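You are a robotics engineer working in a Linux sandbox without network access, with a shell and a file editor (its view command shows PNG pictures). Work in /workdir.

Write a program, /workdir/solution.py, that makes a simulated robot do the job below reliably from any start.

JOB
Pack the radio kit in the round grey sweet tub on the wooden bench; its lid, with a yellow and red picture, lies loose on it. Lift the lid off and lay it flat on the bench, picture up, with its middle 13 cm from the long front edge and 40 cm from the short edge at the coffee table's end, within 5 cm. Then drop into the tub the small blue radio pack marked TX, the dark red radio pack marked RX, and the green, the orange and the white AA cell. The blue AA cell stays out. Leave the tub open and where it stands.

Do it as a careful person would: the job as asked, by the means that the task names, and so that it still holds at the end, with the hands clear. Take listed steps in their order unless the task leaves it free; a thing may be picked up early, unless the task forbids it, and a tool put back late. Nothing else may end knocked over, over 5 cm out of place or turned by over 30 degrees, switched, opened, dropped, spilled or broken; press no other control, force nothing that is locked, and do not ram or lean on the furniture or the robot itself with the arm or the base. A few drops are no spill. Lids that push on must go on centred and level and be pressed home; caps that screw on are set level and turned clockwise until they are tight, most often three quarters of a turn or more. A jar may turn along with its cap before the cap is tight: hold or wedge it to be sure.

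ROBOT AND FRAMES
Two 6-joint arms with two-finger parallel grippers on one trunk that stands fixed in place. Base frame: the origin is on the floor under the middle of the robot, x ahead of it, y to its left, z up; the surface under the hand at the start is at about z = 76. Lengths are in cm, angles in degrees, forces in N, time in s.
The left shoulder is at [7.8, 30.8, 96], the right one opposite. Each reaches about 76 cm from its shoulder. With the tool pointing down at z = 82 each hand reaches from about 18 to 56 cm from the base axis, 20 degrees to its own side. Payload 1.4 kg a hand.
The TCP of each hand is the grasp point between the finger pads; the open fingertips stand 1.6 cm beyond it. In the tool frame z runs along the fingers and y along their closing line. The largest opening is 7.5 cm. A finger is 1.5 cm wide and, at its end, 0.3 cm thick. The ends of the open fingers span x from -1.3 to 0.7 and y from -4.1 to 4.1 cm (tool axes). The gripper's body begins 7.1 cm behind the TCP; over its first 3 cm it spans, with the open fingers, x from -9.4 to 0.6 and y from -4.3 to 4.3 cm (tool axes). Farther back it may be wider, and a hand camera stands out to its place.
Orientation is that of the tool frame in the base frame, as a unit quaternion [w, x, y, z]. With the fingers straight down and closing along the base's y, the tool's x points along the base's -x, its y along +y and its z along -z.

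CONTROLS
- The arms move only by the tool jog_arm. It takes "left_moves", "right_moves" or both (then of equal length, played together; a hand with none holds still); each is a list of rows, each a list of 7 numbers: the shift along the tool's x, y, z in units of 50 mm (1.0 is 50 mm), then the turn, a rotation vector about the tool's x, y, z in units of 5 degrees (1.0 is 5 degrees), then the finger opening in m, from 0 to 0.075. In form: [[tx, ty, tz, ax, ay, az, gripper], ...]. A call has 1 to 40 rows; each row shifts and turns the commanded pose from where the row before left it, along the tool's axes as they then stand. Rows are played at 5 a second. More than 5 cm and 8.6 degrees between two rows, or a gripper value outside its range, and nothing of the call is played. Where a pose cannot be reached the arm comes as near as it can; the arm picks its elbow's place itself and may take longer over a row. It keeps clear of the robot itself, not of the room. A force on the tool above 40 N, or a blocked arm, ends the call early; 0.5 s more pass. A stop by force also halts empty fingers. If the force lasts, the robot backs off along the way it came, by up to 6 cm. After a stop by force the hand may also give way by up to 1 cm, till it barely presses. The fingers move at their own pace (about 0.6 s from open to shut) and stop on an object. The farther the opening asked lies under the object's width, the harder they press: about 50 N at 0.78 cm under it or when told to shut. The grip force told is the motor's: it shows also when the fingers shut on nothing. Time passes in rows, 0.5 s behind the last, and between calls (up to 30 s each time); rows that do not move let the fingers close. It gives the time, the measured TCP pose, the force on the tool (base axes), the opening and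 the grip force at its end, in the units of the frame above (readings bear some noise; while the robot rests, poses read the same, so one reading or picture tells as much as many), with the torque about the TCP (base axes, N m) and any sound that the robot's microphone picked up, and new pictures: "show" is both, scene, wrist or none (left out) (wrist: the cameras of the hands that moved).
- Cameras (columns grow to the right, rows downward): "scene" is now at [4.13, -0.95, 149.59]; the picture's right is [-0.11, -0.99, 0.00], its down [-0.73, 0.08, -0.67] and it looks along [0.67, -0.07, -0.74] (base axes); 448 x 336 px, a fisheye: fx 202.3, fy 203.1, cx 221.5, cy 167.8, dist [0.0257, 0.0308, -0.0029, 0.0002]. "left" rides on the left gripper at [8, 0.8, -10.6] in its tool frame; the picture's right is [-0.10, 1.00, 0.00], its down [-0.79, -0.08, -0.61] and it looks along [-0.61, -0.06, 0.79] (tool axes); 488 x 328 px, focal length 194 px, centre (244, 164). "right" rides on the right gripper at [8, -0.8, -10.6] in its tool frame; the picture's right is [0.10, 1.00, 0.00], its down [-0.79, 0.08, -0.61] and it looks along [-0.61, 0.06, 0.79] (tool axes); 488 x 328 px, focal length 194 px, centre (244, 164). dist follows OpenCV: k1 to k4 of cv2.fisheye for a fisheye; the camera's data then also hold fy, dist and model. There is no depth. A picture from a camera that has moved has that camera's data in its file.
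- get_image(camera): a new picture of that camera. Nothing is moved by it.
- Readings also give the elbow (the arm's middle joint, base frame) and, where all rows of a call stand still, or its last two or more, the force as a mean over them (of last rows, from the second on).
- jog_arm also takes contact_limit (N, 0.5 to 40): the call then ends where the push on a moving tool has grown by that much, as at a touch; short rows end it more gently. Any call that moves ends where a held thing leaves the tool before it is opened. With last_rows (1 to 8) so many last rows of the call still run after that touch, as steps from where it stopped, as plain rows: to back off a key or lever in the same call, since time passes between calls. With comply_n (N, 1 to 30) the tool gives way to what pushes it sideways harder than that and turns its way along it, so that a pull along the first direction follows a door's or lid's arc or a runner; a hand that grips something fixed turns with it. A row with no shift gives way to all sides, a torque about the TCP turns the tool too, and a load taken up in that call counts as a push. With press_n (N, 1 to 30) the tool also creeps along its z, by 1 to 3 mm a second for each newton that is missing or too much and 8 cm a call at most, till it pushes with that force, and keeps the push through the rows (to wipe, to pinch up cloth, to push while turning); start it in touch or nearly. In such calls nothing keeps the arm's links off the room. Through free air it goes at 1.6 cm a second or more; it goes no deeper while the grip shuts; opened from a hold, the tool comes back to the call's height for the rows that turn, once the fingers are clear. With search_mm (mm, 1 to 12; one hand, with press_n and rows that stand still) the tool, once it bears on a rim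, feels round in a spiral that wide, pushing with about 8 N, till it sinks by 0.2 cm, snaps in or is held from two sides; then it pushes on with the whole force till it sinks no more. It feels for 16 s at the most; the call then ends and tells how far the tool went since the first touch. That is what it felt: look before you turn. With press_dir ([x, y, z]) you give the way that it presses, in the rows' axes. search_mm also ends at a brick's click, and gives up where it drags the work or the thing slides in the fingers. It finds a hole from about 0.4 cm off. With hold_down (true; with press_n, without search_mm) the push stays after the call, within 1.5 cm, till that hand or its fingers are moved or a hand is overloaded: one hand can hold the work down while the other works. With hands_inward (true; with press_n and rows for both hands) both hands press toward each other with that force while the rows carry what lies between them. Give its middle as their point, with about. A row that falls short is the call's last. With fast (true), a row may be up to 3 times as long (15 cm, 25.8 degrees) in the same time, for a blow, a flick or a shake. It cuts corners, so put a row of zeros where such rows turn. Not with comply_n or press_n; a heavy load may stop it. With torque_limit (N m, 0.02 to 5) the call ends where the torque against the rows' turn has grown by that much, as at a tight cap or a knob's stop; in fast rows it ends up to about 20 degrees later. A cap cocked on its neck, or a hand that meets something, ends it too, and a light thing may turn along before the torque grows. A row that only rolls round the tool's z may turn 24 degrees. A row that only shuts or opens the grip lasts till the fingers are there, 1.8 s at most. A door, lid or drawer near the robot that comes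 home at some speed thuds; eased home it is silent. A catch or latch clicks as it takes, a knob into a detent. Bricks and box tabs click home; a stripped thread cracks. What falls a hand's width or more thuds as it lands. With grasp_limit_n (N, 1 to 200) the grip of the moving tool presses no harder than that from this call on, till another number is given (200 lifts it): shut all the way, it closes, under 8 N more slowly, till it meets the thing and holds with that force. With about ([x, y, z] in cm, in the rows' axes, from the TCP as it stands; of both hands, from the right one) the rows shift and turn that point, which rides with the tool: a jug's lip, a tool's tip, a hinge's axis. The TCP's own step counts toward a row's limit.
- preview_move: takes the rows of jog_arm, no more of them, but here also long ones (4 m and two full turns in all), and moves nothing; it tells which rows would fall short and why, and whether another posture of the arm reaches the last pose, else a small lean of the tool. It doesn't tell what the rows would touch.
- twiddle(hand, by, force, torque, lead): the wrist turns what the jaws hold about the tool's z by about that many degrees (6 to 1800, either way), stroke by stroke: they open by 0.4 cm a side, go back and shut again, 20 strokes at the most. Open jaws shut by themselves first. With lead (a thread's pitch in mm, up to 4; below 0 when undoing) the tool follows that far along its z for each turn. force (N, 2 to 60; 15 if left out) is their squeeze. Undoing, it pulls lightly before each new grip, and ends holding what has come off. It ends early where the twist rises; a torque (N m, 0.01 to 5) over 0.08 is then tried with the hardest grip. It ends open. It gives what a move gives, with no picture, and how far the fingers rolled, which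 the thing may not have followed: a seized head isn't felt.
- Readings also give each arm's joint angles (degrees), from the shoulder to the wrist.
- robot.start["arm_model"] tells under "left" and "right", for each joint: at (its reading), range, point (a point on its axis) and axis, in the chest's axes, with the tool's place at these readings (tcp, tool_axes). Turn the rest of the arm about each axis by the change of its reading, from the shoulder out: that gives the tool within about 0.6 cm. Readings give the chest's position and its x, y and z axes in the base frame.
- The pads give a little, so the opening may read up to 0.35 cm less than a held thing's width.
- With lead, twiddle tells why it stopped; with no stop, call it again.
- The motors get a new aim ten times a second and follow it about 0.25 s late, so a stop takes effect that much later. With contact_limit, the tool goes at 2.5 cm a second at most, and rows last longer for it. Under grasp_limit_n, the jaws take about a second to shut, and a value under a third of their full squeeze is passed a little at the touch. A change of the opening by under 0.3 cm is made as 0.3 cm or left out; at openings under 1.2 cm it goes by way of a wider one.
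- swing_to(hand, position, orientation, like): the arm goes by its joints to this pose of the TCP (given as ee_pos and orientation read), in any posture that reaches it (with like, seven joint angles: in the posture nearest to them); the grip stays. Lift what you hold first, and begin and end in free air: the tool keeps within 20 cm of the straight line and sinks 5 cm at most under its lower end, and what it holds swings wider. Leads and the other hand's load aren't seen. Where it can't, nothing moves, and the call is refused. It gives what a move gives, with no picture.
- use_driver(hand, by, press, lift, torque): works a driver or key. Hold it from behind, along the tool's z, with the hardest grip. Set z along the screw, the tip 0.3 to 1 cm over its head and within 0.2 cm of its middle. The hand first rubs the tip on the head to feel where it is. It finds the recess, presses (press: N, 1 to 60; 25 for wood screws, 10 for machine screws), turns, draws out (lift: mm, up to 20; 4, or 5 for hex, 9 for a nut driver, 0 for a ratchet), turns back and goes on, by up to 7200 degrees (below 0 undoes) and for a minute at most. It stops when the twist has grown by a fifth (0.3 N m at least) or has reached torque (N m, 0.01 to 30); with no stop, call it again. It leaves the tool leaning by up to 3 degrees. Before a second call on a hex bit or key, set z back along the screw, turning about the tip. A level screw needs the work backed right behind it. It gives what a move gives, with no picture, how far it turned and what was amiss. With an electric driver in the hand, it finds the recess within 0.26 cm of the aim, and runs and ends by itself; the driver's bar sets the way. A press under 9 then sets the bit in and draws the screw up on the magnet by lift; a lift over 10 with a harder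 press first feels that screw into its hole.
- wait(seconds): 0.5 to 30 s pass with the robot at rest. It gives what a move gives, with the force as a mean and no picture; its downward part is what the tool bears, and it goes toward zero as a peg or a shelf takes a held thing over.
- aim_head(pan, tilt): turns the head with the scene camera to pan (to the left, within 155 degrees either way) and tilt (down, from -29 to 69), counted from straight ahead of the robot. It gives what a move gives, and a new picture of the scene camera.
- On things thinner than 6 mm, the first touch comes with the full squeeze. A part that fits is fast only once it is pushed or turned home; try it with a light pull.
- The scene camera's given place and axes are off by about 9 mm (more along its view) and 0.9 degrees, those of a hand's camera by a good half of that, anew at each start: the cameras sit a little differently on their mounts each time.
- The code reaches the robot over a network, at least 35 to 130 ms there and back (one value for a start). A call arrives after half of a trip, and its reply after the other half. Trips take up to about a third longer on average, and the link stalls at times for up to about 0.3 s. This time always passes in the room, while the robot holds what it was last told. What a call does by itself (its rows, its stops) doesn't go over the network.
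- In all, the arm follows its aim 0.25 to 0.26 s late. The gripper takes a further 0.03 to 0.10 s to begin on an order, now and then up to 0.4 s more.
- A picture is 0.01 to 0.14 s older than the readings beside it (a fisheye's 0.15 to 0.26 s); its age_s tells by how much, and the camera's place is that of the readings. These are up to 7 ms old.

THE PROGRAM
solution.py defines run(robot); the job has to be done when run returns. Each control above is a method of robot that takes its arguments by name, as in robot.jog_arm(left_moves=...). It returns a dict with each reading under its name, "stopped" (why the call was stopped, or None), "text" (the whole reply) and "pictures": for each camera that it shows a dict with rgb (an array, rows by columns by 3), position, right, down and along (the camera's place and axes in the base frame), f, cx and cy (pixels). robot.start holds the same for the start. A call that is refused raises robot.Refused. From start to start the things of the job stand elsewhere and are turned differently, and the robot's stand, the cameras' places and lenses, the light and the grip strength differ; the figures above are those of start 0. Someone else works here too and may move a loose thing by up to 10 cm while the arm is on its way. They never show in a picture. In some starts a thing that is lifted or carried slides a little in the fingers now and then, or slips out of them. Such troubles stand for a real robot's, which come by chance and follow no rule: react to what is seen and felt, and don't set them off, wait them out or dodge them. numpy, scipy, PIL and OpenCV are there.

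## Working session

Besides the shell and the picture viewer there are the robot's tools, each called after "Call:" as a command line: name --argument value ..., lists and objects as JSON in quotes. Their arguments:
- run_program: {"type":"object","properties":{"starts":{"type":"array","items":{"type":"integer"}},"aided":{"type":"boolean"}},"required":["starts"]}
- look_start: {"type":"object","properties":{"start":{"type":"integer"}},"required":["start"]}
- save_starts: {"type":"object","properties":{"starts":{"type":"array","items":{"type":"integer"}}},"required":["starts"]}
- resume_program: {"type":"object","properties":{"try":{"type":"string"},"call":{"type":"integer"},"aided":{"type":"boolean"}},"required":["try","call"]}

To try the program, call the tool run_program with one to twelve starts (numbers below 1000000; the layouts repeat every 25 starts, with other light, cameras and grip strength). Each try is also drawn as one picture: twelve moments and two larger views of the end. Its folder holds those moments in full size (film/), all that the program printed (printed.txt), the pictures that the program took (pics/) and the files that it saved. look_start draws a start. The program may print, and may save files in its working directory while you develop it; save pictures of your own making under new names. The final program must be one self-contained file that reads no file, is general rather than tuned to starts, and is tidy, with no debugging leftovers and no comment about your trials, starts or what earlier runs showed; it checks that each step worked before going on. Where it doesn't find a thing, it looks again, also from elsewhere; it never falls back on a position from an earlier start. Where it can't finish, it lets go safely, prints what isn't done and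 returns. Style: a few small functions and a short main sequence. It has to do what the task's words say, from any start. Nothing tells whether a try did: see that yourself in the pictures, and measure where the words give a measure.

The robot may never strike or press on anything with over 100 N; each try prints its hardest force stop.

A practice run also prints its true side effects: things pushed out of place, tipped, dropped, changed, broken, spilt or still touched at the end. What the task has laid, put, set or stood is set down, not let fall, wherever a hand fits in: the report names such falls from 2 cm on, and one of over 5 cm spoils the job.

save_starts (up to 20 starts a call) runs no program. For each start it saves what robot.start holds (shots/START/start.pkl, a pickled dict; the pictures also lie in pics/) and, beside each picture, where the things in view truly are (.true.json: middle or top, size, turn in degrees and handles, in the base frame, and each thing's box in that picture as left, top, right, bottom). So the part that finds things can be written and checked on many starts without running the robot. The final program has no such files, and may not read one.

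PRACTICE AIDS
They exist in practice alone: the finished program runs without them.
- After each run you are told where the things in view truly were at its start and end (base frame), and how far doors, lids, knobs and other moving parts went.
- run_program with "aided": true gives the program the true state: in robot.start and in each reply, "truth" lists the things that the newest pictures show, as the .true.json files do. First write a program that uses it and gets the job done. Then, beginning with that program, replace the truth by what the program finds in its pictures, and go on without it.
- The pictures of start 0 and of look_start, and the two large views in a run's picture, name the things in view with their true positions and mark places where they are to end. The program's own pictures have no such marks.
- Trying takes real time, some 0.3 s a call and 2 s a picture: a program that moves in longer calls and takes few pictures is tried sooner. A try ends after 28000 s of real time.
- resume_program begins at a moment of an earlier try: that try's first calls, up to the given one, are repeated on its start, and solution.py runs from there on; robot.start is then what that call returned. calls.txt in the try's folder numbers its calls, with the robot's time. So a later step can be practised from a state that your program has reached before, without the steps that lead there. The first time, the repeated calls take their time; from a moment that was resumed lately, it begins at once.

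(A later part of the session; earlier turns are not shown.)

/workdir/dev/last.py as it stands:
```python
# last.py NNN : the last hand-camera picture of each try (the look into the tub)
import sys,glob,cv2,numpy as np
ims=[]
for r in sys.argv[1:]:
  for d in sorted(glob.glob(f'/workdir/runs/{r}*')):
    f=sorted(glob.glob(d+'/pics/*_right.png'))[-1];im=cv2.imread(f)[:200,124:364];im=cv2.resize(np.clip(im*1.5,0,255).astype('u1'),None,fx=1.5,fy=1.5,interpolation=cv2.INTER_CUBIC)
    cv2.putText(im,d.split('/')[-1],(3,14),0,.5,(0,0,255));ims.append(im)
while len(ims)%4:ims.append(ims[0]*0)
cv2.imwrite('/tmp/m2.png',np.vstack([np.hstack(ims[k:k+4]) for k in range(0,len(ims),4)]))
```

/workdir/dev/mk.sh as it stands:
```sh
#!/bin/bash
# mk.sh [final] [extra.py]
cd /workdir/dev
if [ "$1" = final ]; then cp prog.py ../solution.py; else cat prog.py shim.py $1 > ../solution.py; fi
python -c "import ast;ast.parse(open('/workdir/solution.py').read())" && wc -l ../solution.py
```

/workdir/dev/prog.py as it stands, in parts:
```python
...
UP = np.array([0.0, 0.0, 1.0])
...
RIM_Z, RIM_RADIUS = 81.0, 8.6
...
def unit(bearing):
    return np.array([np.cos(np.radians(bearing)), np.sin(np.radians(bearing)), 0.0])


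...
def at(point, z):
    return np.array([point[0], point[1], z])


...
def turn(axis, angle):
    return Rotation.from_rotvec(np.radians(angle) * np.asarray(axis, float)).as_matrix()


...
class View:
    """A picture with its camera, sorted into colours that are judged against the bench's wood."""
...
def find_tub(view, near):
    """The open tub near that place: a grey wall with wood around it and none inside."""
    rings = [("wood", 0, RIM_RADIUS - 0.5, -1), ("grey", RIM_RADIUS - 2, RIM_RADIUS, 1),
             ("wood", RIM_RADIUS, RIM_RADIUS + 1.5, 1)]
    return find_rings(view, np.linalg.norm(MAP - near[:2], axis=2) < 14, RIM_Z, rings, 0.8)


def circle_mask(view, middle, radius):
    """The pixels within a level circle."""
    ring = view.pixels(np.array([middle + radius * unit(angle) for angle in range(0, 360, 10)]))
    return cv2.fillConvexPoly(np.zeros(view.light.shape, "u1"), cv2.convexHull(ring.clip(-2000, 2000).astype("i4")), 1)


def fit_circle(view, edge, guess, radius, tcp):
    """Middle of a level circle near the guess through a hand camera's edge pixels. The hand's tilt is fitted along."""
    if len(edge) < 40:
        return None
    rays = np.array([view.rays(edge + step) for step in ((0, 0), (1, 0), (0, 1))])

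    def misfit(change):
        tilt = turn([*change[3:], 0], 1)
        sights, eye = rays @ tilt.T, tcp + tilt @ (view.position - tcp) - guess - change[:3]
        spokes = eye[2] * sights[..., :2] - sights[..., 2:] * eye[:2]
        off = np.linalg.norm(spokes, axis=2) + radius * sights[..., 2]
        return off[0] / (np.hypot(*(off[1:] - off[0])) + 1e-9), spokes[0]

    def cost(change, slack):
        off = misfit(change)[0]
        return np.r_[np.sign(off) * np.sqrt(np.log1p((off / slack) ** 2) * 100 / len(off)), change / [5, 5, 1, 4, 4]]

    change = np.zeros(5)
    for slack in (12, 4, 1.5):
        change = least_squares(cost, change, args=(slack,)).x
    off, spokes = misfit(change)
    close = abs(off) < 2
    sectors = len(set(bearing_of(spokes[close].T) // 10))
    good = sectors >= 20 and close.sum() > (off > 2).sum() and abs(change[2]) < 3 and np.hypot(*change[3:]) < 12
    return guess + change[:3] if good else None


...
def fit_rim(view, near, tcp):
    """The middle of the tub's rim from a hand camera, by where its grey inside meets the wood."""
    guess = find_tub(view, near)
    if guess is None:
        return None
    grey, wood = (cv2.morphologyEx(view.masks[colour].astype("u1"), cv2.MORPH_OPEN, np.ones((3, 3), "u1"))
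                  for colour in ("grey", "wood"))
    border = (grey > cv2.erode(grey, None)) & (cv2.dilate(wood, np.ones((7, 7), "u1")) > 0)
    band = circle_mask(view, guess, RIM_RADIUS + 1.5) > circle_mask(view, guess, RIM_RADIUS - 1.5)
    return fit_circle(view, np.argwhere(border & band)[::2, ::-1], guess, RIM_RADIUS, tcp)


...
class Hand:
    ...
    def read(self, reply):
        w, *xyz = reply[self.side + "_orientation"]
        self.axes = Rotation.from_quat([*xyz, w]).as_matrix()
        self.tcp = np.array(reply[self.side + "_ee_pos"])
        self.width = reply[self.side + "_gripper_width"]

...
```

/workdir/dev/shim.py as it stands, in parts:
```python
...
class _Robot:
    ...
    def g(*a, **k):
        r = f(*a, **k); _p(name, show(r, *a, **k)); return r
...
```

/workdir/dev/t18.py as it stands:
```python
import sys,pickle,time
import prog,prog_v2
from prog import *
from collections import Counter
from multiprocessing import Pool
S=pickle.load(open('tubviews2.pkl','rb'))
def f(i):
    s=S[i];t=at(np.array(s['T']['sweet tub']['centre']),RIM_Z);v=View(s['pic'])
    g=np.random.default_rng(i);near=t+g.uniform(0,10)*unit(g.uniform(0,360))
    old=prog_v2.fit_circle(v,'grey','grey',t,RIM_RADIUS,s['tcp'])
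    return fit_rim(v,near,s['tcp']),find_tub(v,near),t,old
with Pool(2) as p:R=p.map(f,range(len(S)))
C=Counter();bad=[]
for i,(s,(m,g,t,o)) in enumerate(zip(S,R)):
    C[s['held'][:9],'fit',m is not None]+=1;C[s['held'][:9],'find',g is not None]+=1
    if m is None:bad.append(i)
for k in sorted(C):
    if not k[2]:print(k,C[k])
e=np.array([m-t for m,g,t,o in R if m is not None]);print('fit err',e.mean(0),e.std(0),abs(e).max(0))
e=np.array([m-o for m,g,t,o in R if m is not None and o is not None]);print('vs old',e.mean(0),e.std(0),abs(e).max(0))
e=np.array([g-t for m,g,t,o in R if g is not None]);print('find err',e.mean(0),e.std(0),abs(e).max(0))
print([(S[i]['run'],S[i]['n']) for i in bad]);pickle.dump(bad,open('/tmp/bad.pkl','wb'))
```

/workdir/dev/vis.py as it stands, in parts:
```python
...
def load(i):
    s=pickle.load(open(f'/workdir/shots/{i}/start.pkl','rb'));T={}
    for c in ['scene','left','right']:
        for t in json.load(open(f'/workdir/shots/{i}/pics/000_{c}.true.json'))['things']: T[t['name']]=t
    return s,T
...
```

View /tmp/m2.png

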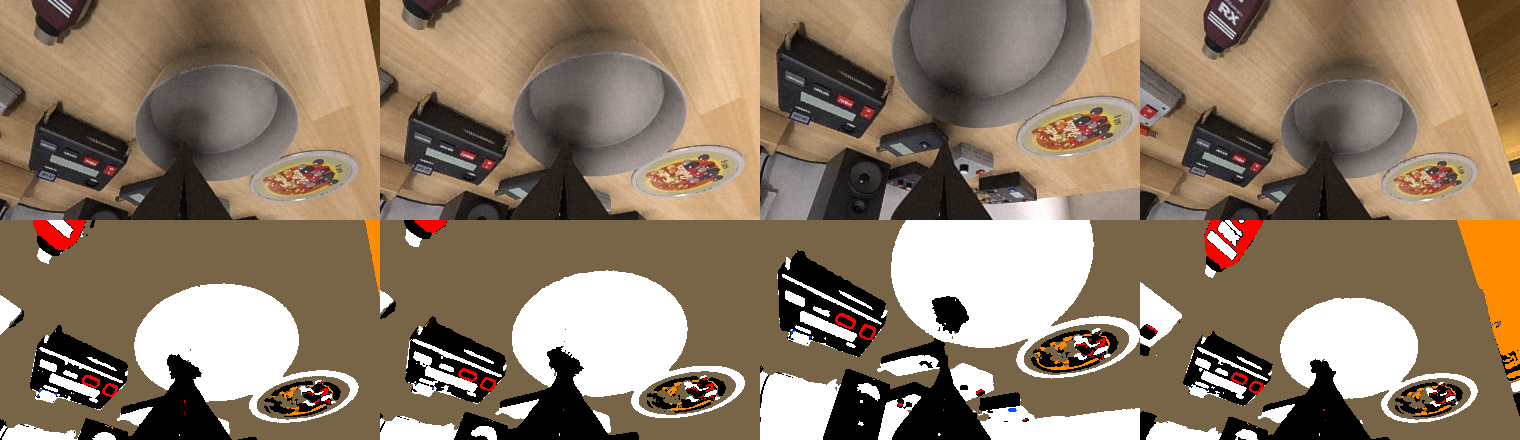

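```bash
cd /workdir/dev; cat > t31.py <<'EOF'
import sys,pickle,glob,inspect
import prog
from prog import *
from multiprocessing import Pool
np.set_printoptions(precision=2,suppress=True)
S=pickle.load(open('tubviews2.pkl','rb'))[::3]
for d in sorted(glob.glob('../runs/025*')+glob.glob('../runs/027*')):
    V=[dict(run=d[-11:],n=n,pic=pic,tcp=tcp,axes=axes,T=T) for n,fn,cur,pic,tcp,axes,T in pickle.load(open(d+'/log.pkl','rb')) if fn=='look']
    S+=V if '027' in d else V[::3]
def rim(view,near,tcp,inn,out):
    guess = find_tub(view, near)
    if guess is None: return None
    grey, wood = (cv2.morphologyEx(view.masks[colour].astype("u1"), cv2.MORPH_OPEN, np.ones((3, 3), "u1")) for colour in ("grey", "wood"))
    border = (grey > cv2.erode(grey, None)) & (cv2.dilate(wood, np.ones((7, 7), "u1")) > 0)
    band = circle_mask(view, guess, RIM_RADIUS + out) > circle_mask(view, guess, RIM_RADIUS - inn)
    return prog.fit_circle(view, np.argwhere(border & band)[::2, ::-1], guess, RIM_RADIUS, tcp)
B=[(1.5,1.5),(1.5,3),(2.5,3),(2.5,4),(3,5)]
def f(a):
    i,k=a;s=S[i];t=at(np.array(s['T']['sweet tub']['centre']),RIM_Z);g=np.random.default_rng(i)
    base=rim(View(s['pic']),t,s['tcp'],1.5,1.5)
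    R=turn(unit(g.uniform(0,360)),3*k);dz=UP*g.choice([-1,1])*1.2*k;p=dict(s['pic']);tcp=s['tcp']+dz
    p['position']=tcp+R@(np.array(p['position'])-s['tcp'])
    for key in('right','down','along'):p[key]=R@np.array(p[key])
    v=View(p)
    return base,dz,find_tub(v,t) is not None,[rim(v,t,tcp,*b) for b in B]
with Pool(2) as p:
  for k in (0,1,1.5):
    R=p.map(f,[(i,k) for i in range(len(S))]);print('stress',k,len(S),'found',sum(r[2] for r in R))
    for j,b in enumerate(B):
        e=np.array([r[3][j]-r[0]-r[1] for r in R if r[3][j] is not None and r[0] is not None])
        print('  ',b,sum(r[3][j] is not None for r in R),'std',e.std(0),'max',abs(e).max(0))
    if k==0:
        z=np.array([r[3][2][2] for r in R if r[3][2] is not None]);print('  z',np.percentile(z,[0,5,25,50,75,95,100]))
EOF
time python t31.py
```

```text
stress 0 193 found 193
   (1.5, 1.5) 186 std [0. 0. 0.] max [0. 0. 0.]
   (1.5, 3) 193 std [0.02 0.02 0.01] max [0.16 0.12 0.08]
   (2.5, 3) 193 std [0.02 0.02 0.01] max [0.16 0.12 0.08]
   (2.5, 4) 193 std [0.02 0.04 0.07] max [0.13 0.52 0.88]
   (3, 5) 192 std [0.03 0.12 0.16] max [0.33 1.18 1.42]
  z [80.39 80.58 80.94 81.27 81.55 81.81 83.  ]
stress 1 193 found 193
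   (1.5, 1.5) 176 std [0.11 0.16 0.12] max [1.   1.18 0.96]
   (1.5, 3) 189 std [0.13 0.27 0.3 ] max [1.17 1.33 2.29]
   (2.5, 3) 191 std [0.08 0.19 0.23] max [0.99 1.25 1.79]
   (2.5, 4) 192 std [0.11 0.25 0.39] max [1.05 1.25 2.62]
   (3, 5) 191 std [0.1  0.28 0.42] max [0.95 1.3  2.43]
stress 1.5 193 found 192
   (1.5, 1.5) 157 std [0.22 0.37 0.41] max [1.83 1.4  2.01]
   (1.5, 3) 181 std [0.25 0.4  0.46] max [2.33 1.45 2.35]
   (2.5, 3) 187 std [0.14 0.32 0.43] max [1.19 1.6  2.5 ]
   (2.5, 4) 186 std [0.13 0.32 0.45] max [1.24 1.44 2.43]
   (3, 5) 182 std [0.13 0.34 0.53] max [1.26 1.4  2.48]
real	5m15.367s
user	8m49.893s
sys	1m17.685s
```

```bash
cd /workdir/dev; python - <<'EOF'
s=open('prog.py').read()
for a,b in (("RIM_RADIUS + 1.5) > circle_mask(view, guess, RIM_RADIUS - 1.5)","RIM_RADIUS + 3) > circle_mask(view, guess, RIM_RADIUS - 2.5)"),("abs(change[2]) < 3 and","abs(change[2]) < 4 and")):
    assert s.count(a)==1; s=s.replace(a,b)
open('prog.py','w').write(s)
EOF
./mk.sh
```

```text
785 ../solution.py
```

Call:
run_program --starts '[22,46,47,48]' --aided true

```text
start 22: the program ran to its end; ended at 248 s after 167 calls; force stops 0; side effects: none; picture: runs/028_start22/film.png
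truly, at the start (base frame, cm): sweet tub lid middle [45.7, 9.0, 81.3], turned -90.0 degrees; green AA cell middle [40.4, -16.6, 76.7], turned 175.0 degrees; sweet tub middle [48.0, 10.0, 78.5], turned -90.0 degrees; orange AA cell middle [45.3, -28.5, 76.7], turned -157.0 degrees; white AA cell middle [56.6, -19.3, 76.7], turned -18.0 degrees; radio receiver middle [48.5, -7.0, 77.3], turned -90.0 degrees; radio transmitter middle [36.5, -7.0, 77.3], turned -90.0 degrees; recorder power switch middle [63.3, 5.6, 80.6], turned to -12.0 degrees (shut -12.0, open 12.0); backup drive power switch middle [64.6, -9.2, 80.0], turned to -12.0 degrees (shut -12.0, open 12.0); record button middle [63.6, 2.9, 80.5], slid to -0.0 (shut 0.0, open 0.2); card backup drive middle [64.5, -12.5, 77.8], turned -101.0 degrees; erase button middle [64.4, -2.3, 80.5], slid to -0.0 (shut 0.0, open 0.2); stop button middle [64.0, 0.3, 80.5], slid to -0.0 (shut 0.0, open 0.2); red memory card middle [66.3, -12.9, 79.5], turned -101.0 degrees; level meter power button middle [66.1, 17.8, 79.1], slid to -0.0 (shut 0.0, open 0.2); pitch knob middle [64.6, 27.5, 80.9], turned to 135.0 degrees (shut 0.0, open 270.0)
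truly, at the end (base frame, cm): sweet tub lid middle [45.5, 34.1, 76.2], turned -90.0 degrees; test bench top [68.5, 0.0, 76.0], turned -90.0 degrees; green AA cell middle [51.5, 6.0, 77.1], turned 129.0 degrees; sweet tub middle [48.1, 11.3, 78.5], turned -85.0 degrees; orange AA cell middle [50.5, 9.4, 77.1], turned -51.0 degrees; white AA cell middle [50.5, 7.6, 77.1], turned -52.0 degrees; radio receiver middle [47.6, 10.7, 77.7], turned -44.0 degrees; radio transmitter middle [44.7, 13.6, 77.7], turned -41.0 degrees; blue AA cell middle [63.0, -40.8, 76.7], turned -55.0 degrees; clear adapter pack middle [66.5, -52.5, 76.8], turned -99.0 degrees; sponge middle [66.5, -64.0, 77.6]
truly, parts that move: recorder power switch turns from -12 (shut) to 12 (open) degrees: -12 at the start, -12 to -12 on the way, -12 at the end; backup drive power switch turns from -12 (shut) to 12 (open) degrees: -12 at the start, -12 to -12 on the way, -12 at the end; record button slides from 0 (shut) to 2 (open) mm: -0 at the start, -0 to -0 on the way, -0 at the end; erase button slides from 0 (shut) to 2 (open) mm: -0 at the start, -0 to -0 on the way, -0 at the end; stop button slides from 0 (shut) to 2 (open) mm: -0 at the start, -0 to -0 on the way, -0 at the end; level meter power button slides from 0 (shut) to 2 (open) mm: -0 at the start, -0 to -0 on the way, -0 at the end; pitch knob turns from 0 (shut) to 270 (open) degrees: 135 at the start, 135 to 135 on the way, 135 at the end; copy button slides from 0 (shut) to 2 (open) mm: -0 at the start, -0 to -0 on the way, -0 at the end
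The kit is packed and the lid lies at its place.

start 46: the program ran to its end; ended at 230 s after 159 calls; force stops 0; side effects: none; picture: runs/028_start46/film.png
truly, at the start (base frame, cm): sweet tub lid middle [45.7, 9.0, 81.3], turned -90.0 degrees; green AA cell middle [35.7, -14.7, 76.7], turned -108.0 degrees; sweet tub middle [48.0, 10.0, 78.5], turned -90.0 degrees; orange AA cell middle [55.8, -17.7, 76.7], turned -32.0 degrees; white AA cell middle [49.2, -23.3, 76.7], turned -154.0 degrees; radio receiver middle [48.5, -7.0, 77.3], turned -90.0 degrees; radio transmitter middle [36.5, -7.0, 77.3], turned -90.0 degrees; backup drive power switch middle [64.6, -9.2, 80.0], turned to -12.0 degrees (shut -12.0, open 12.0); card backup drive middle [64.5, -12.5, 77.8], turned -101.0 degrees; erase button middle [64.4, -2.3, 80.5], slid to -0.0 (shut 0.0, open 0.2); stop button middle [64.0, 0.3, 80.5], slid to -0.0 (shut 0.0, open 0.2); red memory card middle [66.3, -12.9, 79.5], turned -101.0 degrees; record button middle [63.6, 2.9, 80.5], slid to -0.0 (shut 0.0, open 0.2); cable test button middle [63.6, 47.0, 80.5], slid to -0.0 (shut 0.0, open 0.2)
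truly, at the end (base frame, cm): sweet tub lid middle [44.9, 35.4, 76.2], turned -89.0 degrees; test bench top [68.5, 0.0, 76.0], turned -90.0 degrees; sweet tub middle [48.0, 10.0, 78.5], turned -90.0 degrees; orange AA cell middle [50.3, 7.2, 77.1], turned -47.0 degrees; radio receiver middle [48.1, 9.8, 77.7], turned -45.0 degrees; radio transmitter middle [45.2, 12.9, 77.7], turned -47.0 degrees; blue AA cell middle [63.0, -40.8, 76.7], turned -55.0 degrees; clear adapter pack middle [66.5, -52.5, 76.8], turned -99.0 degrees; sponge middle [66.5, -64.0, 77.6]
truly, parts that move: backup drive power switch turns from -12 (shut) to 12 (open) degrees: -12 at the start, -12 to -12 on the way, -12 at the end; erase button slides from 0 (shut) to 2 (open) mm: -0 at the start, -0 to -0 on the way, -0 at the end; stop button slides from 0 (shut) to 2 (open) mm: -0 at the start, -0 to -0 on the way, -0 at the end; record button slides from 0 (shut) to 2 (open) mm: -0 at the start, -0 to -0 on the way, -0 at the end; cable test button slides from 0 (shut) to 2 (open) mm: -0 at the start, -0 to -0 on the way, -0 at the end; copy button slides from 0 (shut) to 2 (open) mm: -0 at the start, -0 to -0 on the way, -0 at the end; radio transmitter power button slides from 0 (shut) to 2 (open) mm: -0 at the start, -0 to -0 on the way, -0 at the end; radio receiver power button slides from 0 (shut) to 2 (open) mm: -0 at the start, -0 to -0 on the way, -0 at the end
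The kit is packed and the lid lies at its place.

start 47: the program ran to its end; ended at 234 s after 156 calls; force stops 0; side effects: none; picture: runs/028_start47/film.png
truly, at the start (base frame, cm): sweet tub lid middle [45.7, 9.0, 81.3], turned -90.0 degrees; green AA cell middle [40.4, -16.6, 76.7], turned 175.0 degrees; sweet tub middle [48.0, 10.0, 78.5], turned -90.0 degrees; orange AA cell middle [45.3, -28.5, 76.7], turned -157.0 degrees; white AA cell middle [56.6, -19.3, 76.7], turned -18.0 degrees; radio receiver middle [48.5, -7.0, 77.3], turned -90.0 degrees; radio transmitter middle [36.5, -7.0, 77.3], turned -90.0 degrees; copy button middle [62.4, -12.1, 79.9], slid to -0.0 (shut 0.0, open 0.2); backup drive power switch middle [64.6, -9.2, 80.0], turned to -12.0 degrees (shut -12.0, open 12.0); card backup drive middle [64.5, -12.5, 77.8], turned -101.0 degrees; cable test button middle [63.6, 47.0, 80.5], slid to -0.0 (shut 0.0, open 0.2); red memory card middle [66.3, -12.9, 79.5], turned -101.0 degrees; erase button middle [64.4, -2.3, 80.5], slid to -0.0 (shut 0.0, open 0.2); stop button middle [64.0, 0.3, 80.5], slid to -0.0 (shut 0.0, open 0.2); record button middle [63.6, 2.9, 80.5], slid to -0.0 (shut 0.0, open 0.2); tone generator power switch middle [63.4, 31.7, 80.4], turned to -12.0 degrees (shut -12.0, open 12.0)
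truly, at the end (base frame, cm): sweet tub lid middle [45.3, 34.2, 76.2], turned -89.0 degrees; test bench top [68.5, 0.0, 76.0], turned -90.0 degrees; sweet tub middle [47.6, 10.5, 78.5], turned -91.0 degrees; white AA cell middle [49.7, 6.2, 77.1], turned -52.0 degrees; radio receiver middle [47.4, 10.1, 77.7], turned -47.0 degrees; radio transmitter middle [44.3, 12.9, 77.7], turned -42.0 degrees; blue AA cell middle [63.0, -40.8, 76.7], turned -55.0 degrees; clear adapter pack middle [66.5, -52.5, 76.8], turned -99.0 degrees; sponge middle [66.5, -64.0, 77.6]
truly, parts that move: copy button slides from 0 (shut) to 2 (open) mm: -0 at the start, -0 to -0 on the way, -0 at the end; backup drive power switch turns from -12 (shut) to 12 (open) degrees: -12 at the start, -12 to -12 on the way, -12 at the end; cable test button slides from 0 (shut) to 2 (open) mm: -0 at the start, -0 to -0 on the way, -0 at the end; erase button slides from 0 (shut) to 2 (open) mm: -0 at the start, -0 to -0 on the way, -0 at the end; stop button slides from 0 (shut) to 2 (open) mm: -0 at the start, -0 to -0 on the way, -0 at the end; record button slides from 0 (shut) to 2 (open) mm: -0 at the start, -0 to -0 on the way, -0 at the end; tone generator power switch turns from -12 (shut) to 12 (open) degrees: -12 at the start, -12 to -12 on the way, -12 at the end; cell test button slides from 0 (shut) to 2 (open) mm: -0 at the start, -0 to -0 on the way, -0 at the end
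The kit is packed and the lid lies at its place.

start 48: the program ran to its end; ended at 222 s after 155 calls; force stops 0; side effects: none; picture: runs/028_start48/film.png
truly, at the start (base frame, cm): sweet tub lid middle [45.7, 9.0, 81.3], turned -90.0 degrees; green AA cell middle [36.0, -25.2, 76.7], turned -102.0 degrees; sweet tub middle [48.0, 10.0, 78.5], turned -90.0 degrees; orange AA cell middle [38.4, -18.5, 76.7], turned -88.0 degrees; white AA cell middle [35.2, -13.7, 76.7], turned -32.0 degrees; radio receiver middle [48.5, -7.0, 77.3], turned -90.0 degrees; radio transmitter middle [36.5, -7.0, 77.3], turned -90.0 degrees; backup drive power switch middle [64.6, -9.2, 80.0], turned to -12.0 degrees (shut -12.0, open 12.0); cable test button middle [63.6, 47.0, 80.5], slid to -0.0 (shut 0.0, open 0.2); card backup drive middle [64.5, -12.5, 77.8], turned -101.0 degrees; red memory card middle [66.3, -12.9, 79.5], turned -101.0 degrees; erase button middle [64.4, -2.3, 80.5], slid to -0.0 (shut 0.0, open 0.2); tone generator power switch middle [63.4, 31.7, 80.4], turned to -12.0 degrees (shut -12.0, open 12.0); cell test button middle [67.0, -26.4, 78.5], slid to -0.0 (shut 0.0, open 0.2)
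truly, at the end (base frame, cm): sweet tub lid middle [45.0, 34.7, 76.2], turned -90.0 degrees; test bench top [68.5, 0.0, 76.0], turned -90.0 degrees; sweet tub middle [47.9, 10.3, 78.5], turned -90.0 degrees; radio receiver middle [47.8, 9.8, 77.7], turned -43.0 degrees; radio transmitter middle [44.5, 12.6, 77.7], turned -42.0 degrees; blue AA cell middle [63.0, -40.8, 76.7], turned -55.0 degrees; clear adapter pack middle [66.5, -52.5, 76.8], turned -99.0 degrees; sponge middle [66.5, -64.0, 77.6]
truly, parts that move: backup drive power switch turns from -12 (shut) to 12 (open) degrees: -12 at the start, -12 to -12 on the way, -12 at the end; cable test button slides from 0 (shut) to 2 (open) mm: -0 at the start, -0 to -0 on the way, -0 at the end; erase button slides from 0 (shut) to 2 (open) mm: -0 at the start, -0 to -0 on the way, -0 at the end; tone generator power switch turns from -12 (shut) to 12 (open) degrees: -12 at the start, -12 to -12 on the way, -12 at the end; cell test button slides from 0 (shut) to 2 (open) mm: -0 at the start, -0 to -0 on the way, -0 at the end; copy button slides from 0 (shut) to 2 (open) mm: -0 at the start, -0 to -0 on the way, -0 at the end; radio transmitter power button slides from 0 (shut) to 2 (open) mm: -0 at the start, -0 to -0 on the way, -0 at the end; level meter power button slides from 0 (shut) to 2 (open) mm: -0 at the start, -0 to -0 on the way, -0 at the end
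The kit is packed and the lid lies at its place.
```

```bash
cd /workdir/dev; python audit.py 028
```

```text
028_start22 lid [ 0.5 -0.9] z 76.2 t 0 | tub [0.1 1.3] 5.0 [(35, '', 1.2)] | r,z 4.1/77.7 0.8/77.7 6.3/77.1 3.1/77.1 4.4/77.1 | F (15, 'put_in', 129)
     lookouts [1, 1, 1, 1, 2] 
028_start46 lid [-0.1  0.4] z 76.2 t 0 | tub [0. 0.] 0.0 [] | r,z 4.0/77.7 0.2/77.7 6.6/77.1 3.6/77.1 5.1/77.1 | F (13, 'look', 92)
     lookouts [1, 1, 1, 2, 1] 
028_start47 lid [ 0.3 -0.8] z 76.2 t 0 | tub [-0.4  0.5] -1.0 [(34, '', 0.5)] | r,z 4.1/77.7 0.4/77.7 6.2/77.1 3.1/77.1 4.8/77.1 | F (14, 'rise', 55)
     lookouts [1, 1, 1, 1, 2]  13  the held thing left the tool;  23[('right hand out of reach, approached as far as the arm can', "row 1 (row 1: the arm can't take that pose fro
028_start48 lid [ 0.  -0.3] z 76.2 t 0 | tub [-0.1  0.3] 0.0 [] | r,z 4.1/77.7 0.5/77.7 6.6/77.1 3.7/77.1 5.2/77.1 | F (13, 'look', 128)
     lookouts [1, 1, 1, 1, 1] 
```

```bash
cd /workdir/runs; sed -n 1,200p 028_start47/trace.txt | awk '$1<=36' | cut -c1-260; echo; awk '$1<=62' 028_start22/trace.txt | tail -n +9| cut -c1-170
```

```text
  1   mv park x1 [ 14.04  55.77 100.  ] err [ 0.04 -0.23  0.  ] w 7.49 F [-1.8, -3.6, -1.8]  
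  2   mv calibrate x1 [ 29.99 -49.91  98.13] err [-0.01  0.09  0.13] w 7.49 F [-3.2, 2.2, -1.6]  
  3 find_lens [  8.09  -0.58 -10.18]
  4 overview corner [33.05 74.1 ] goal [46.05 34.1  76.  ] lid [46.95  8.85 81.5 ] tub None | true [45.7, 9.0, 81.3] 0 t0 | true [48.0, 10.0, 78.5] 0 t0
  5   mv sight_lid x1 [36.9  -1.43 94.64] err [-0.15 -0.38  0.14] w 4.0 F [-0.4, -1.6, 0.7]  
  6   mv sight_lid x1 [37.55 -0.31 92.01] err [0.15 0.39 0.51] w 4.0 F [1.0, 0.0, 1.7]  
  7 fit_lid [44.8  10.44 83.67] | true [45.7, 9.0, 81.3] 0 t0
  8   mv sight_lid x1 [35.24  0.88 90.5 ] err [-0.01 -0.02 -0.17] w 4.0 F [2.4, -0.7, 4.5]  
  9 fit_lid [44.5  10.55 83.87] | true [45.7, 9.0, 81.3] 0 t0
 10   mv lift_lid x1 [35.62  1.7  85.13] err [-0.04 -0.01  0.06] w 4.0 F [-0.3, -0.3, 2.6]  
 11   mv lift_lid x1 [37.54  3.78 83.81] err [-0.24 -0.05 -0.06] w 4.0 F [-3.1, -1.7, 1.8]  
 12   mv lift_lid x1 [39.07  5.07 83.59] err [ 0.09  0.04 -0.08] w 4.0 F [-1.3, -1.5, 0.5]  
 13    !! stopped in row 5 (right hand): the held thing left the tool; the commanded pose is now the measured one 
 15   mv lift_lid x3 [39.06  5.14 85.38] err [0.01 0.04 0.11] w 2.09 F [0.4, 2.1, -2.5]  
 16   mv lift_lid x1 [39.21  5.23 86.93] err [-0.06 -0.09 -0.14] w 1.51 F [2.0, 2.0, -2.3]  
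 17   mv lift_lid x1 [39.5   5.57 88.54] err [-0.05 -0.03 -0.13] w 1.51 F [1.1, 1.6, -4.0]  
 18   mv lift_lid x1 [39.57  5.49 90.74] err [ 0.02 -0.11 -0.13] w 0.36 F [0.8, -0.1, -2.3]  held [2.1 3.4 9. ] t23
 19   mv lift_lid x1 [39.4   5.32 93.77] err [-0.08 -0.21 -0.1 ] w 0.36 F [0.4, -0.5, -2.7]  held [2.  3.4 9.1] t23
 19 lift_lid True
 20   mv lay_lid x1 [38.66 31.09 94.32] err [0.08 0.31 1.66] w 0.36 F [-4.2, -12.5, -0.5]  held [2.3 3.9 9.5] t26
 21   mv lay_lid x1 [38.5  30.85 88.5 ] err [-0.08  0.07  0.34] w 0.36 F [-0.6, -3.2, 2.3]  held [2.5 3.8 9.5] t29
 22   mv lay_lid x1 [38.78 31.41 86.89] err [0.2  0.63 2.23] w 0.36 F [-1.9, -5.1, 2.5]  held [2.5 3.7 9.3] t25
 23    !!  [('right hand out of reach, approached as far as the arm can', "row 1 (row 1: the arm can't take that pose from this posture; short by 0.0 cm and 4.0 degrees)")]
 24   mv lay_lid x2 [38.57 30.87 84.75] err [-0.21 -0.54 -2.14] w 2.48 F [0.9, 2.7, 1.0]  
 25   mv lay_lid x1 [38.22 30.86 81.61] err [0.08 0.52 0.98] w 3.46 F [-1.4, -1.7, 4.1]  
 27   mv lay_lid x2 [35.52 27.81 81.39] err [0.21 0.3  0.46] w 3.46 F [1.8, 2.8, 1.9]  
 28   mv withdraw x1 [35.37 26.99 90.74] err [-0.15 -0.82 -2.26] w 3.46 F [-0.4, -4.0, 0.0]  
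 29   mv withdraw x1 [33.87 -9.74 96.56] err [-0.13  0.26 -0.44] w 3.46 F [2.1, 2.8, -0.1]  
 30   mv park x1 [ 29.73 -50.01  98.1 ] err [-0.27 -0.01  0.1 ] w 3.46 F [1.2, -0.1, -0.8]  
 31 overview corner [33.05 73.95] goal [46.05 33.95 76.  ] lid [46.5 33.6 76.5] tub [49.05 10.2  81.  ] | true [45.3, 34.2, 76.2] 1 t0 | true [48.0, 10.5, 78.5] 0 t0
 32   mv __init__ x1 [ 29.76 -50.02  98.09] err [ 0.03 -0.01 -0.01] w 0.0 F [-2.0, 2.6, -1.1]  
 33   mv look x1 [46.1   7.3  89.05] err [-0.03 -0.17  0.05] w 0.0 F [-5.2, -6.9, -1.5]  
 34 fit_rim [47.68 12.13 82.44] | true [48.0, 10.5, 78.5] 0 t0
 34 ===== TX pack
 35   mv locate x1 [ 33.51 -23.84  96.8 ] err [ 0.51  0.16 -0.2 ] w 0.0 F [6.3, 2.6, 2.0]  
 36 find_item [(([37.22, -4.84]), 5)] | true [36.5, -7.0, 77.3] 0 t90

  9 fit_lid [44.38 10.55 83.86] | true [45.7, 9.0, 81.3] 0 t0
 10   mv lift_lid x1 [35.39  1.49 84.85] err [-0.15 -0.22 -0.21] w 4.02 F [-0.8, -1.1, 2.5]  
 12   mv lift_lid x2 [37.71  3.75 83.74] err [ 0.04 -0.08 -0.12] w 4.02 F [-1.4, -0.1, 1.6]  
 13   mv lift_lid x1 [38.99  5.04 83.78] err [0.12 0.01 0.12] w 4.02 F [-1.6, -0.8, 3.7]  
 15   mv lift_lid x2 [38.92  5.07 85.3 ] err [-0.02 -0.03  0.04] w 2.11 F [1.7, 1.8, -1.6]  
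 17   mv lift_lid x2 [39.09  5.31 86.94] err [-0.06 -0.01 -0.12] w 1.48 F [0.7, 0.1, 0.2]  
 19   mv lift_lid x2 [39.41  5.56 88.5 ] err [-0.02 -0.04 -0.16] w 1.48 F [1.4, 0.8, -1.4]  
 20   mv lift_lid x1 [39.49  5.49 90.84] err [ 0.06 -0.11 -0.02] w 0.35 F [0.4, 1.5, -3.0]  held [2.1 3.4 9. ] t23
 21   mv lift_lid x1 [39.23  5.37 93.73] err [-0.13 -0.16 -0.13] w 0.35 F [0.3, -0.7, -2.6]  held [2.1 3.4 9. ] t24
 21 lift_lid True
 22   mv lay_lid x1 [39.07 30.91 94.33] err [0.23 0.13 1.67] w 0.35 F [-2.0, -7.2, 0.4]  held [2.3 3.9 9.4] t26
 23   mv lay_lid x1 [38.65 30.86 88.17] err [-0.19  0.08  0.01] w 0.35 F [-2.7, -7.4, 2.4]  held [2.6 3.8 9.4] t30
 24   mv lay_lid x1 [39.03 31.47 86.95] err [0.19 0.69 2.29] w 0.35 F [-0.4, -1.0, 3.0]  held [2.6 3.8 9.2] t25
 25   mv lay_lid x1 [38.93 31.29 86.23] err [-0.1  -0.18 -0.72] w 2.46 F [-1.9, -1.9, 2.4]  
 26   mv lay_lid x1 [38.41 30.72 81.58] err [0.01 0.38 0.95] w 3.47 F [0.8, 4.7, 2.5]  
 28   mv lay_lid x2 [35.87 27.79 81.37] err [0.3  0.28 0.44] w 3.43 F [4.2, 7.5, 1.3]  
 29   mv withdraw x1 [35.42 26.6  89.52] err [-0.45 -1.19 -3.48] w 3.47 F [-2.5, -12.3, -0.4]  
 30   mv withdraw x1 [34.31 -9.46 96.88] err [ 0.31  0.54 -0.12] w 3.47 F [3.4, 2.2, 0.7]  
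 31   mv park x1 [ 29.45 -50.05  98.02] err [-0.55 -0.05  0.02] w 3.47 F [-2.9, 3.4, -0.8]  
 32 overview corner [33.97 73.07] goal [46.29 32.85 76.  ] lid [46.95 32.55 76.5 ] tub [49.35  9.75 81.  ] | true [45.5, 34.1, 76.2] 0 t0 | true [48.2, 11.2, 78.5] 5 t0
 33   mv __init__ x1 [ 29.47 -50.04  98.03] err [0.02 0.01 0.01] w 0.0 F [-2.9, 1.9, -1.6]  
 34   mv look x1 [46.37  6.93 88.87] err [-0.03 -0.12 -0.13] w 0.0 F [-6.7, -6.2, -1.4]  
 35 fit_rim [47.86 12.87 82.4 ] | true [48.2, 11.2, 78.5] 5 t0
 36   mv look x1 [45.56 10.79 89.31] err [-0.09 -0.05 -0.69] w 0.0 F [5.9, 5.8, 1.0]  
 37 fit_rim [47.86 12.96 82.79] | true [48.2, 11.2, 78.5] 5 t0
 37 ===== TX pack
 38   mv locate x1 [ 33.07 -23.76  97.01] err [0.07 0.24 0.01] w 0.0 F [2.8, 1.2, 1.4]  
 39 find_item [(([37.09, -4.99]), 6)] | true [36.5, -7.0, 77.3] 0 t90
 40   mv close_in x1 [32.67 -5.44 88.86] err [-0.34 -0.04  0.23] w 4.99 F [-0.3, -0.8, 1.8]  
 41 find_item [(([36.8 , -4.33]), 2)] | true [36.5, -7.0, 77.3] 0 t90
 42   mv close_in x1 [34.   -4.5  84.31] err [-0.23 -0.08 -0.09] w 4.99 F [-1.8, -2.9, 0.5]  
 43 find_item [(([37.  , -4.81]), 1)] | true [36.5, -7.0, 77.3] 0 t90
 45   mv close_in x2 [35.5  -4.78 81.94] err [0.14 0.07 0.08] w 4.99 F [-0.3, 1.0, 1.6]  
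 46 find_item [(([36.99, -5.  ]), 1)] | true [36.5, -7.0, 77.3] 0 t90
 46 pack_middle shift 0.3
 47   mv grasp x1 [36.2  -5.17 78.74] err [-0.09 -0.16  0.3 ] w 4.99 F [-1.1, 0.8, 3.3]  
 48   mv grasp x1 [36.26 -5.11 78.68] err [ 0.06  0.06 -0.06] w 3.28 F [-2.3, -1.4, 2.5]  held [ 0.2 -1.8  1.3] t90
 49   mv grasp x1 [35.64 -5.62 79.68] err [-0.62 -0.51 -1.5 ] w 3.28 F [-0.7, 1.0, -3.3]  held [ 0.3 -1.8  1.4] t88
 50   mv rise x1 [43.97 -5.45 89.06] err [0.15 0.17 1.06] w 3.28 F [-4.5, -3.0, -1.8]  held [ 0.5 -1.2  1.3] t89
 50 grasp True | true [43.9, -6.7, 87.7] 1 t89
 51   mv look x1 [45.36  9.99 88.93] err [ 0.44 -0.27 -0.07] w 3.28 F [-10.6, -10.7, -3.3]  held [ 1.8 -1.6  1.5] t94
 52 fit_rim [47.75 13.02 82.54] | true [48.2, 11.2, 78.5] 5 t0
 54   mv put_in x2 [44.35 14.74 84.92] err [-0.07  0.06 -0.08] w 3.28 F [-0.9, -1.2, 0.3]  held [ 2.1 -1.8  1.5] t99
 55   mv set_down x1 [44.41 14.85 82.15] err [-0.01  0.17  0.15] w 3.28 F [-1.9, -1.6, 1.6]  held [ 2.1 -1.9  1.5] t100
 56   mv set_down x1 [44.59 15.05 80.28] err [0.17 0.37 1.16] w 3.28 F [3.3, 2.8, 4.4]  held [ 2.1 -1.9  1.4] t93
 57   mv set_down x1 [44.57 15.01 80.02] err [-0.02 -0.04 -0.26] w 4.37 F [-3.5, -4.2, 1.9]  
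 59   mv rise x2 [44.67 15.01 88.3 ] err [0.1 0.  0.3] w 4.37 F [-1.7, -2.1, -2.3]  
 59 put_in None
 60   mv look x1 [44.61 10.45 88.61] err [-0.19  0.13 -0.39] w 4.37 F [-1.8, -1.7, -2.6]  
 61 fit_rim [48.03 12.78 82.69] | true [48.2, 11.2, 78.5] 5 t0
 61 shows_in_tub True | true [45.1, 13.0, 77.7] 41 t90
 61 packed True | true [45.1, 13.0, 77.7] 41 t90
 61 ===== RX pack
 62   mv locate x1 [ 33.47 -23.82  97.55] err [0.47 0.18 0.55] w 0.0 F [3.3, 1.0, 0.9]  
```

```bash
cd /workdir/dev; cp prog.py prog_v6.py; python last.py 026; timeout 500 python t18.py
```

```text
fit err [-0.03226736  0.07369608  0.22057451] [0.24231903 0.69595554 0.35686955] [0.76803831 1.38963594 0.88967607]
vs old [-0.00025017  0.00160423 -0.01383928] [0.11650384 0.14113423 0.2069587 ] [1.64354192 1.47277876 2.53352174]
find err [-0.28103837  0.24345372  0.        ] [0.39173378 0.88569139 0.        ] [1.65 2.35 0.  ]
[]
```

View /tmp/m2.png

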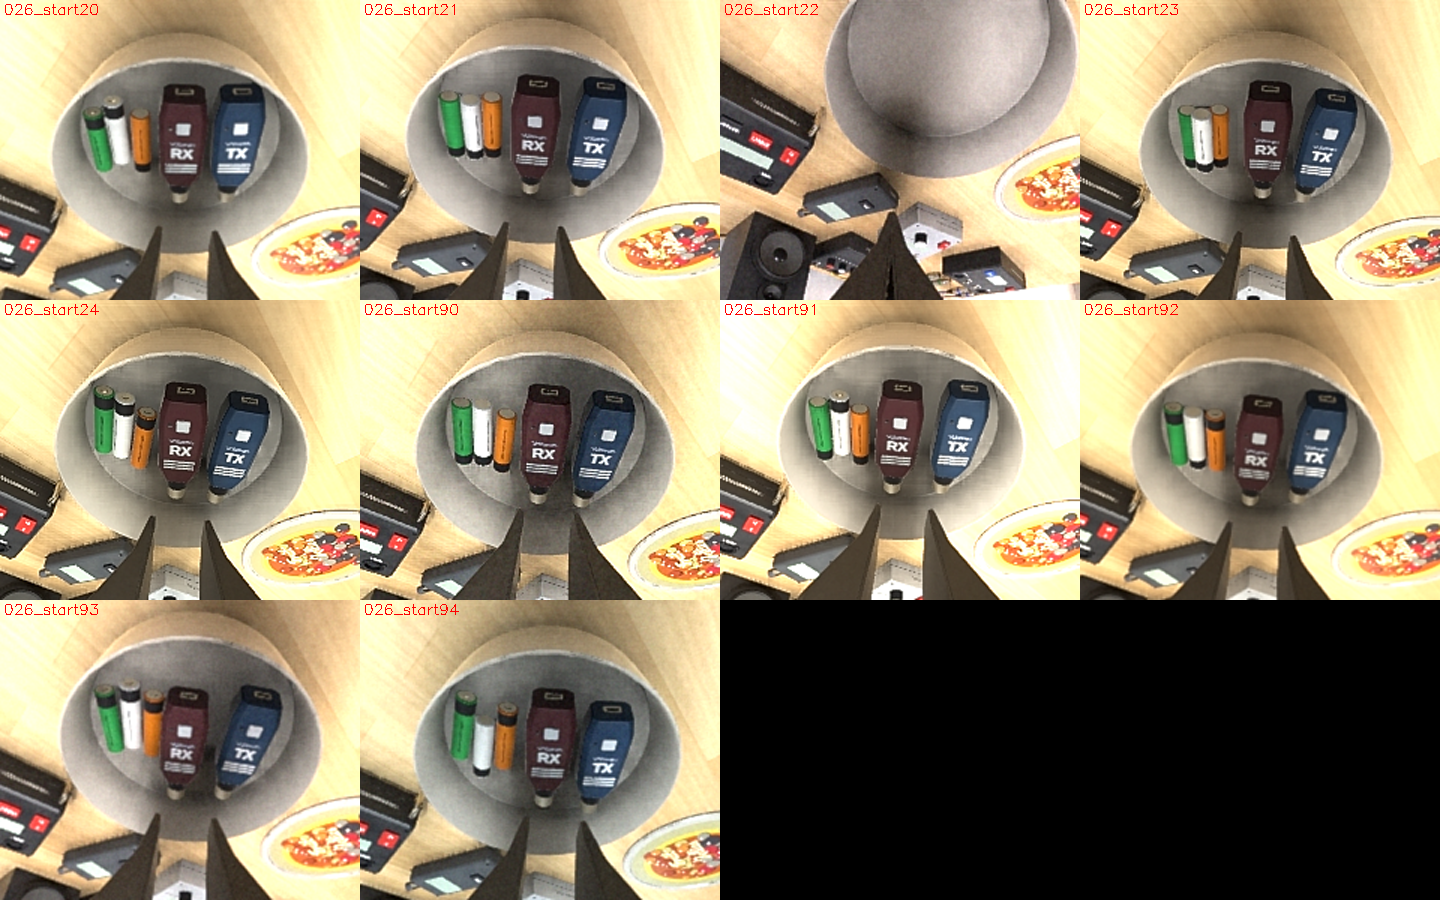

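```bash
cd /workdir/runs; ls 026_start93 026_start93/film; cat 026_start93/pics/$(ls 026_start93/pics | grep json | tail -1); python - <<'EOF'
import cv2,glob,numpy as np,json
for s in (93,94):
    fs=sorted(glob.glob(f'026_start{s}/pics/*_right.png'))[4:]
    ims=[]
    for f in fs:
        im=cv2.resize(cv2.imread(f)[:230,74:414],(170,115));cv2.putText(im,f[-13:-10],(3,12),0,.4,(0,0,255));ims.append(im)
    while len(ims)%10:ims.append(ims[0]*0)
    cv2.imwrite(f'/tmp/s{s}.png',np.vstack([np.hstack(ims[k:k+10]) for k in range(0,len(ims),10)]))
cv2.imwrite('/tmp/m1.png',np.vstack([cv2.imread('/tmp/s93.png'),cv2.imread('/tmp/s94.png')]))
EOF
```

```text
026_start93:
calls.txt
film
film.png
pics
printed.txt
solution.py

026_start93/film:
00_0s.png
01_12s.png
02_39s.png
03_58s.png
04_75s.png
05_91s.png
06_118s.png
07_141s.png
08_167s.png
09_199s.png
10_252s.png
11_268s.png
{"position": [2.84, 2.0, 147.87], "right": [0.2593, -0.9658, 0.0], "down": [-0.8194, -0.22, -0.5294], "along": [0.5113, 0.1373, -0.8484], "f": 202.3, "cx": 221.5, "cy": 167.8, "fy": 203.1, "dist": [0.0257, 0.0308, -0.0029, 0.0002], "model": "fisheye", "age_s": 0.189}
```

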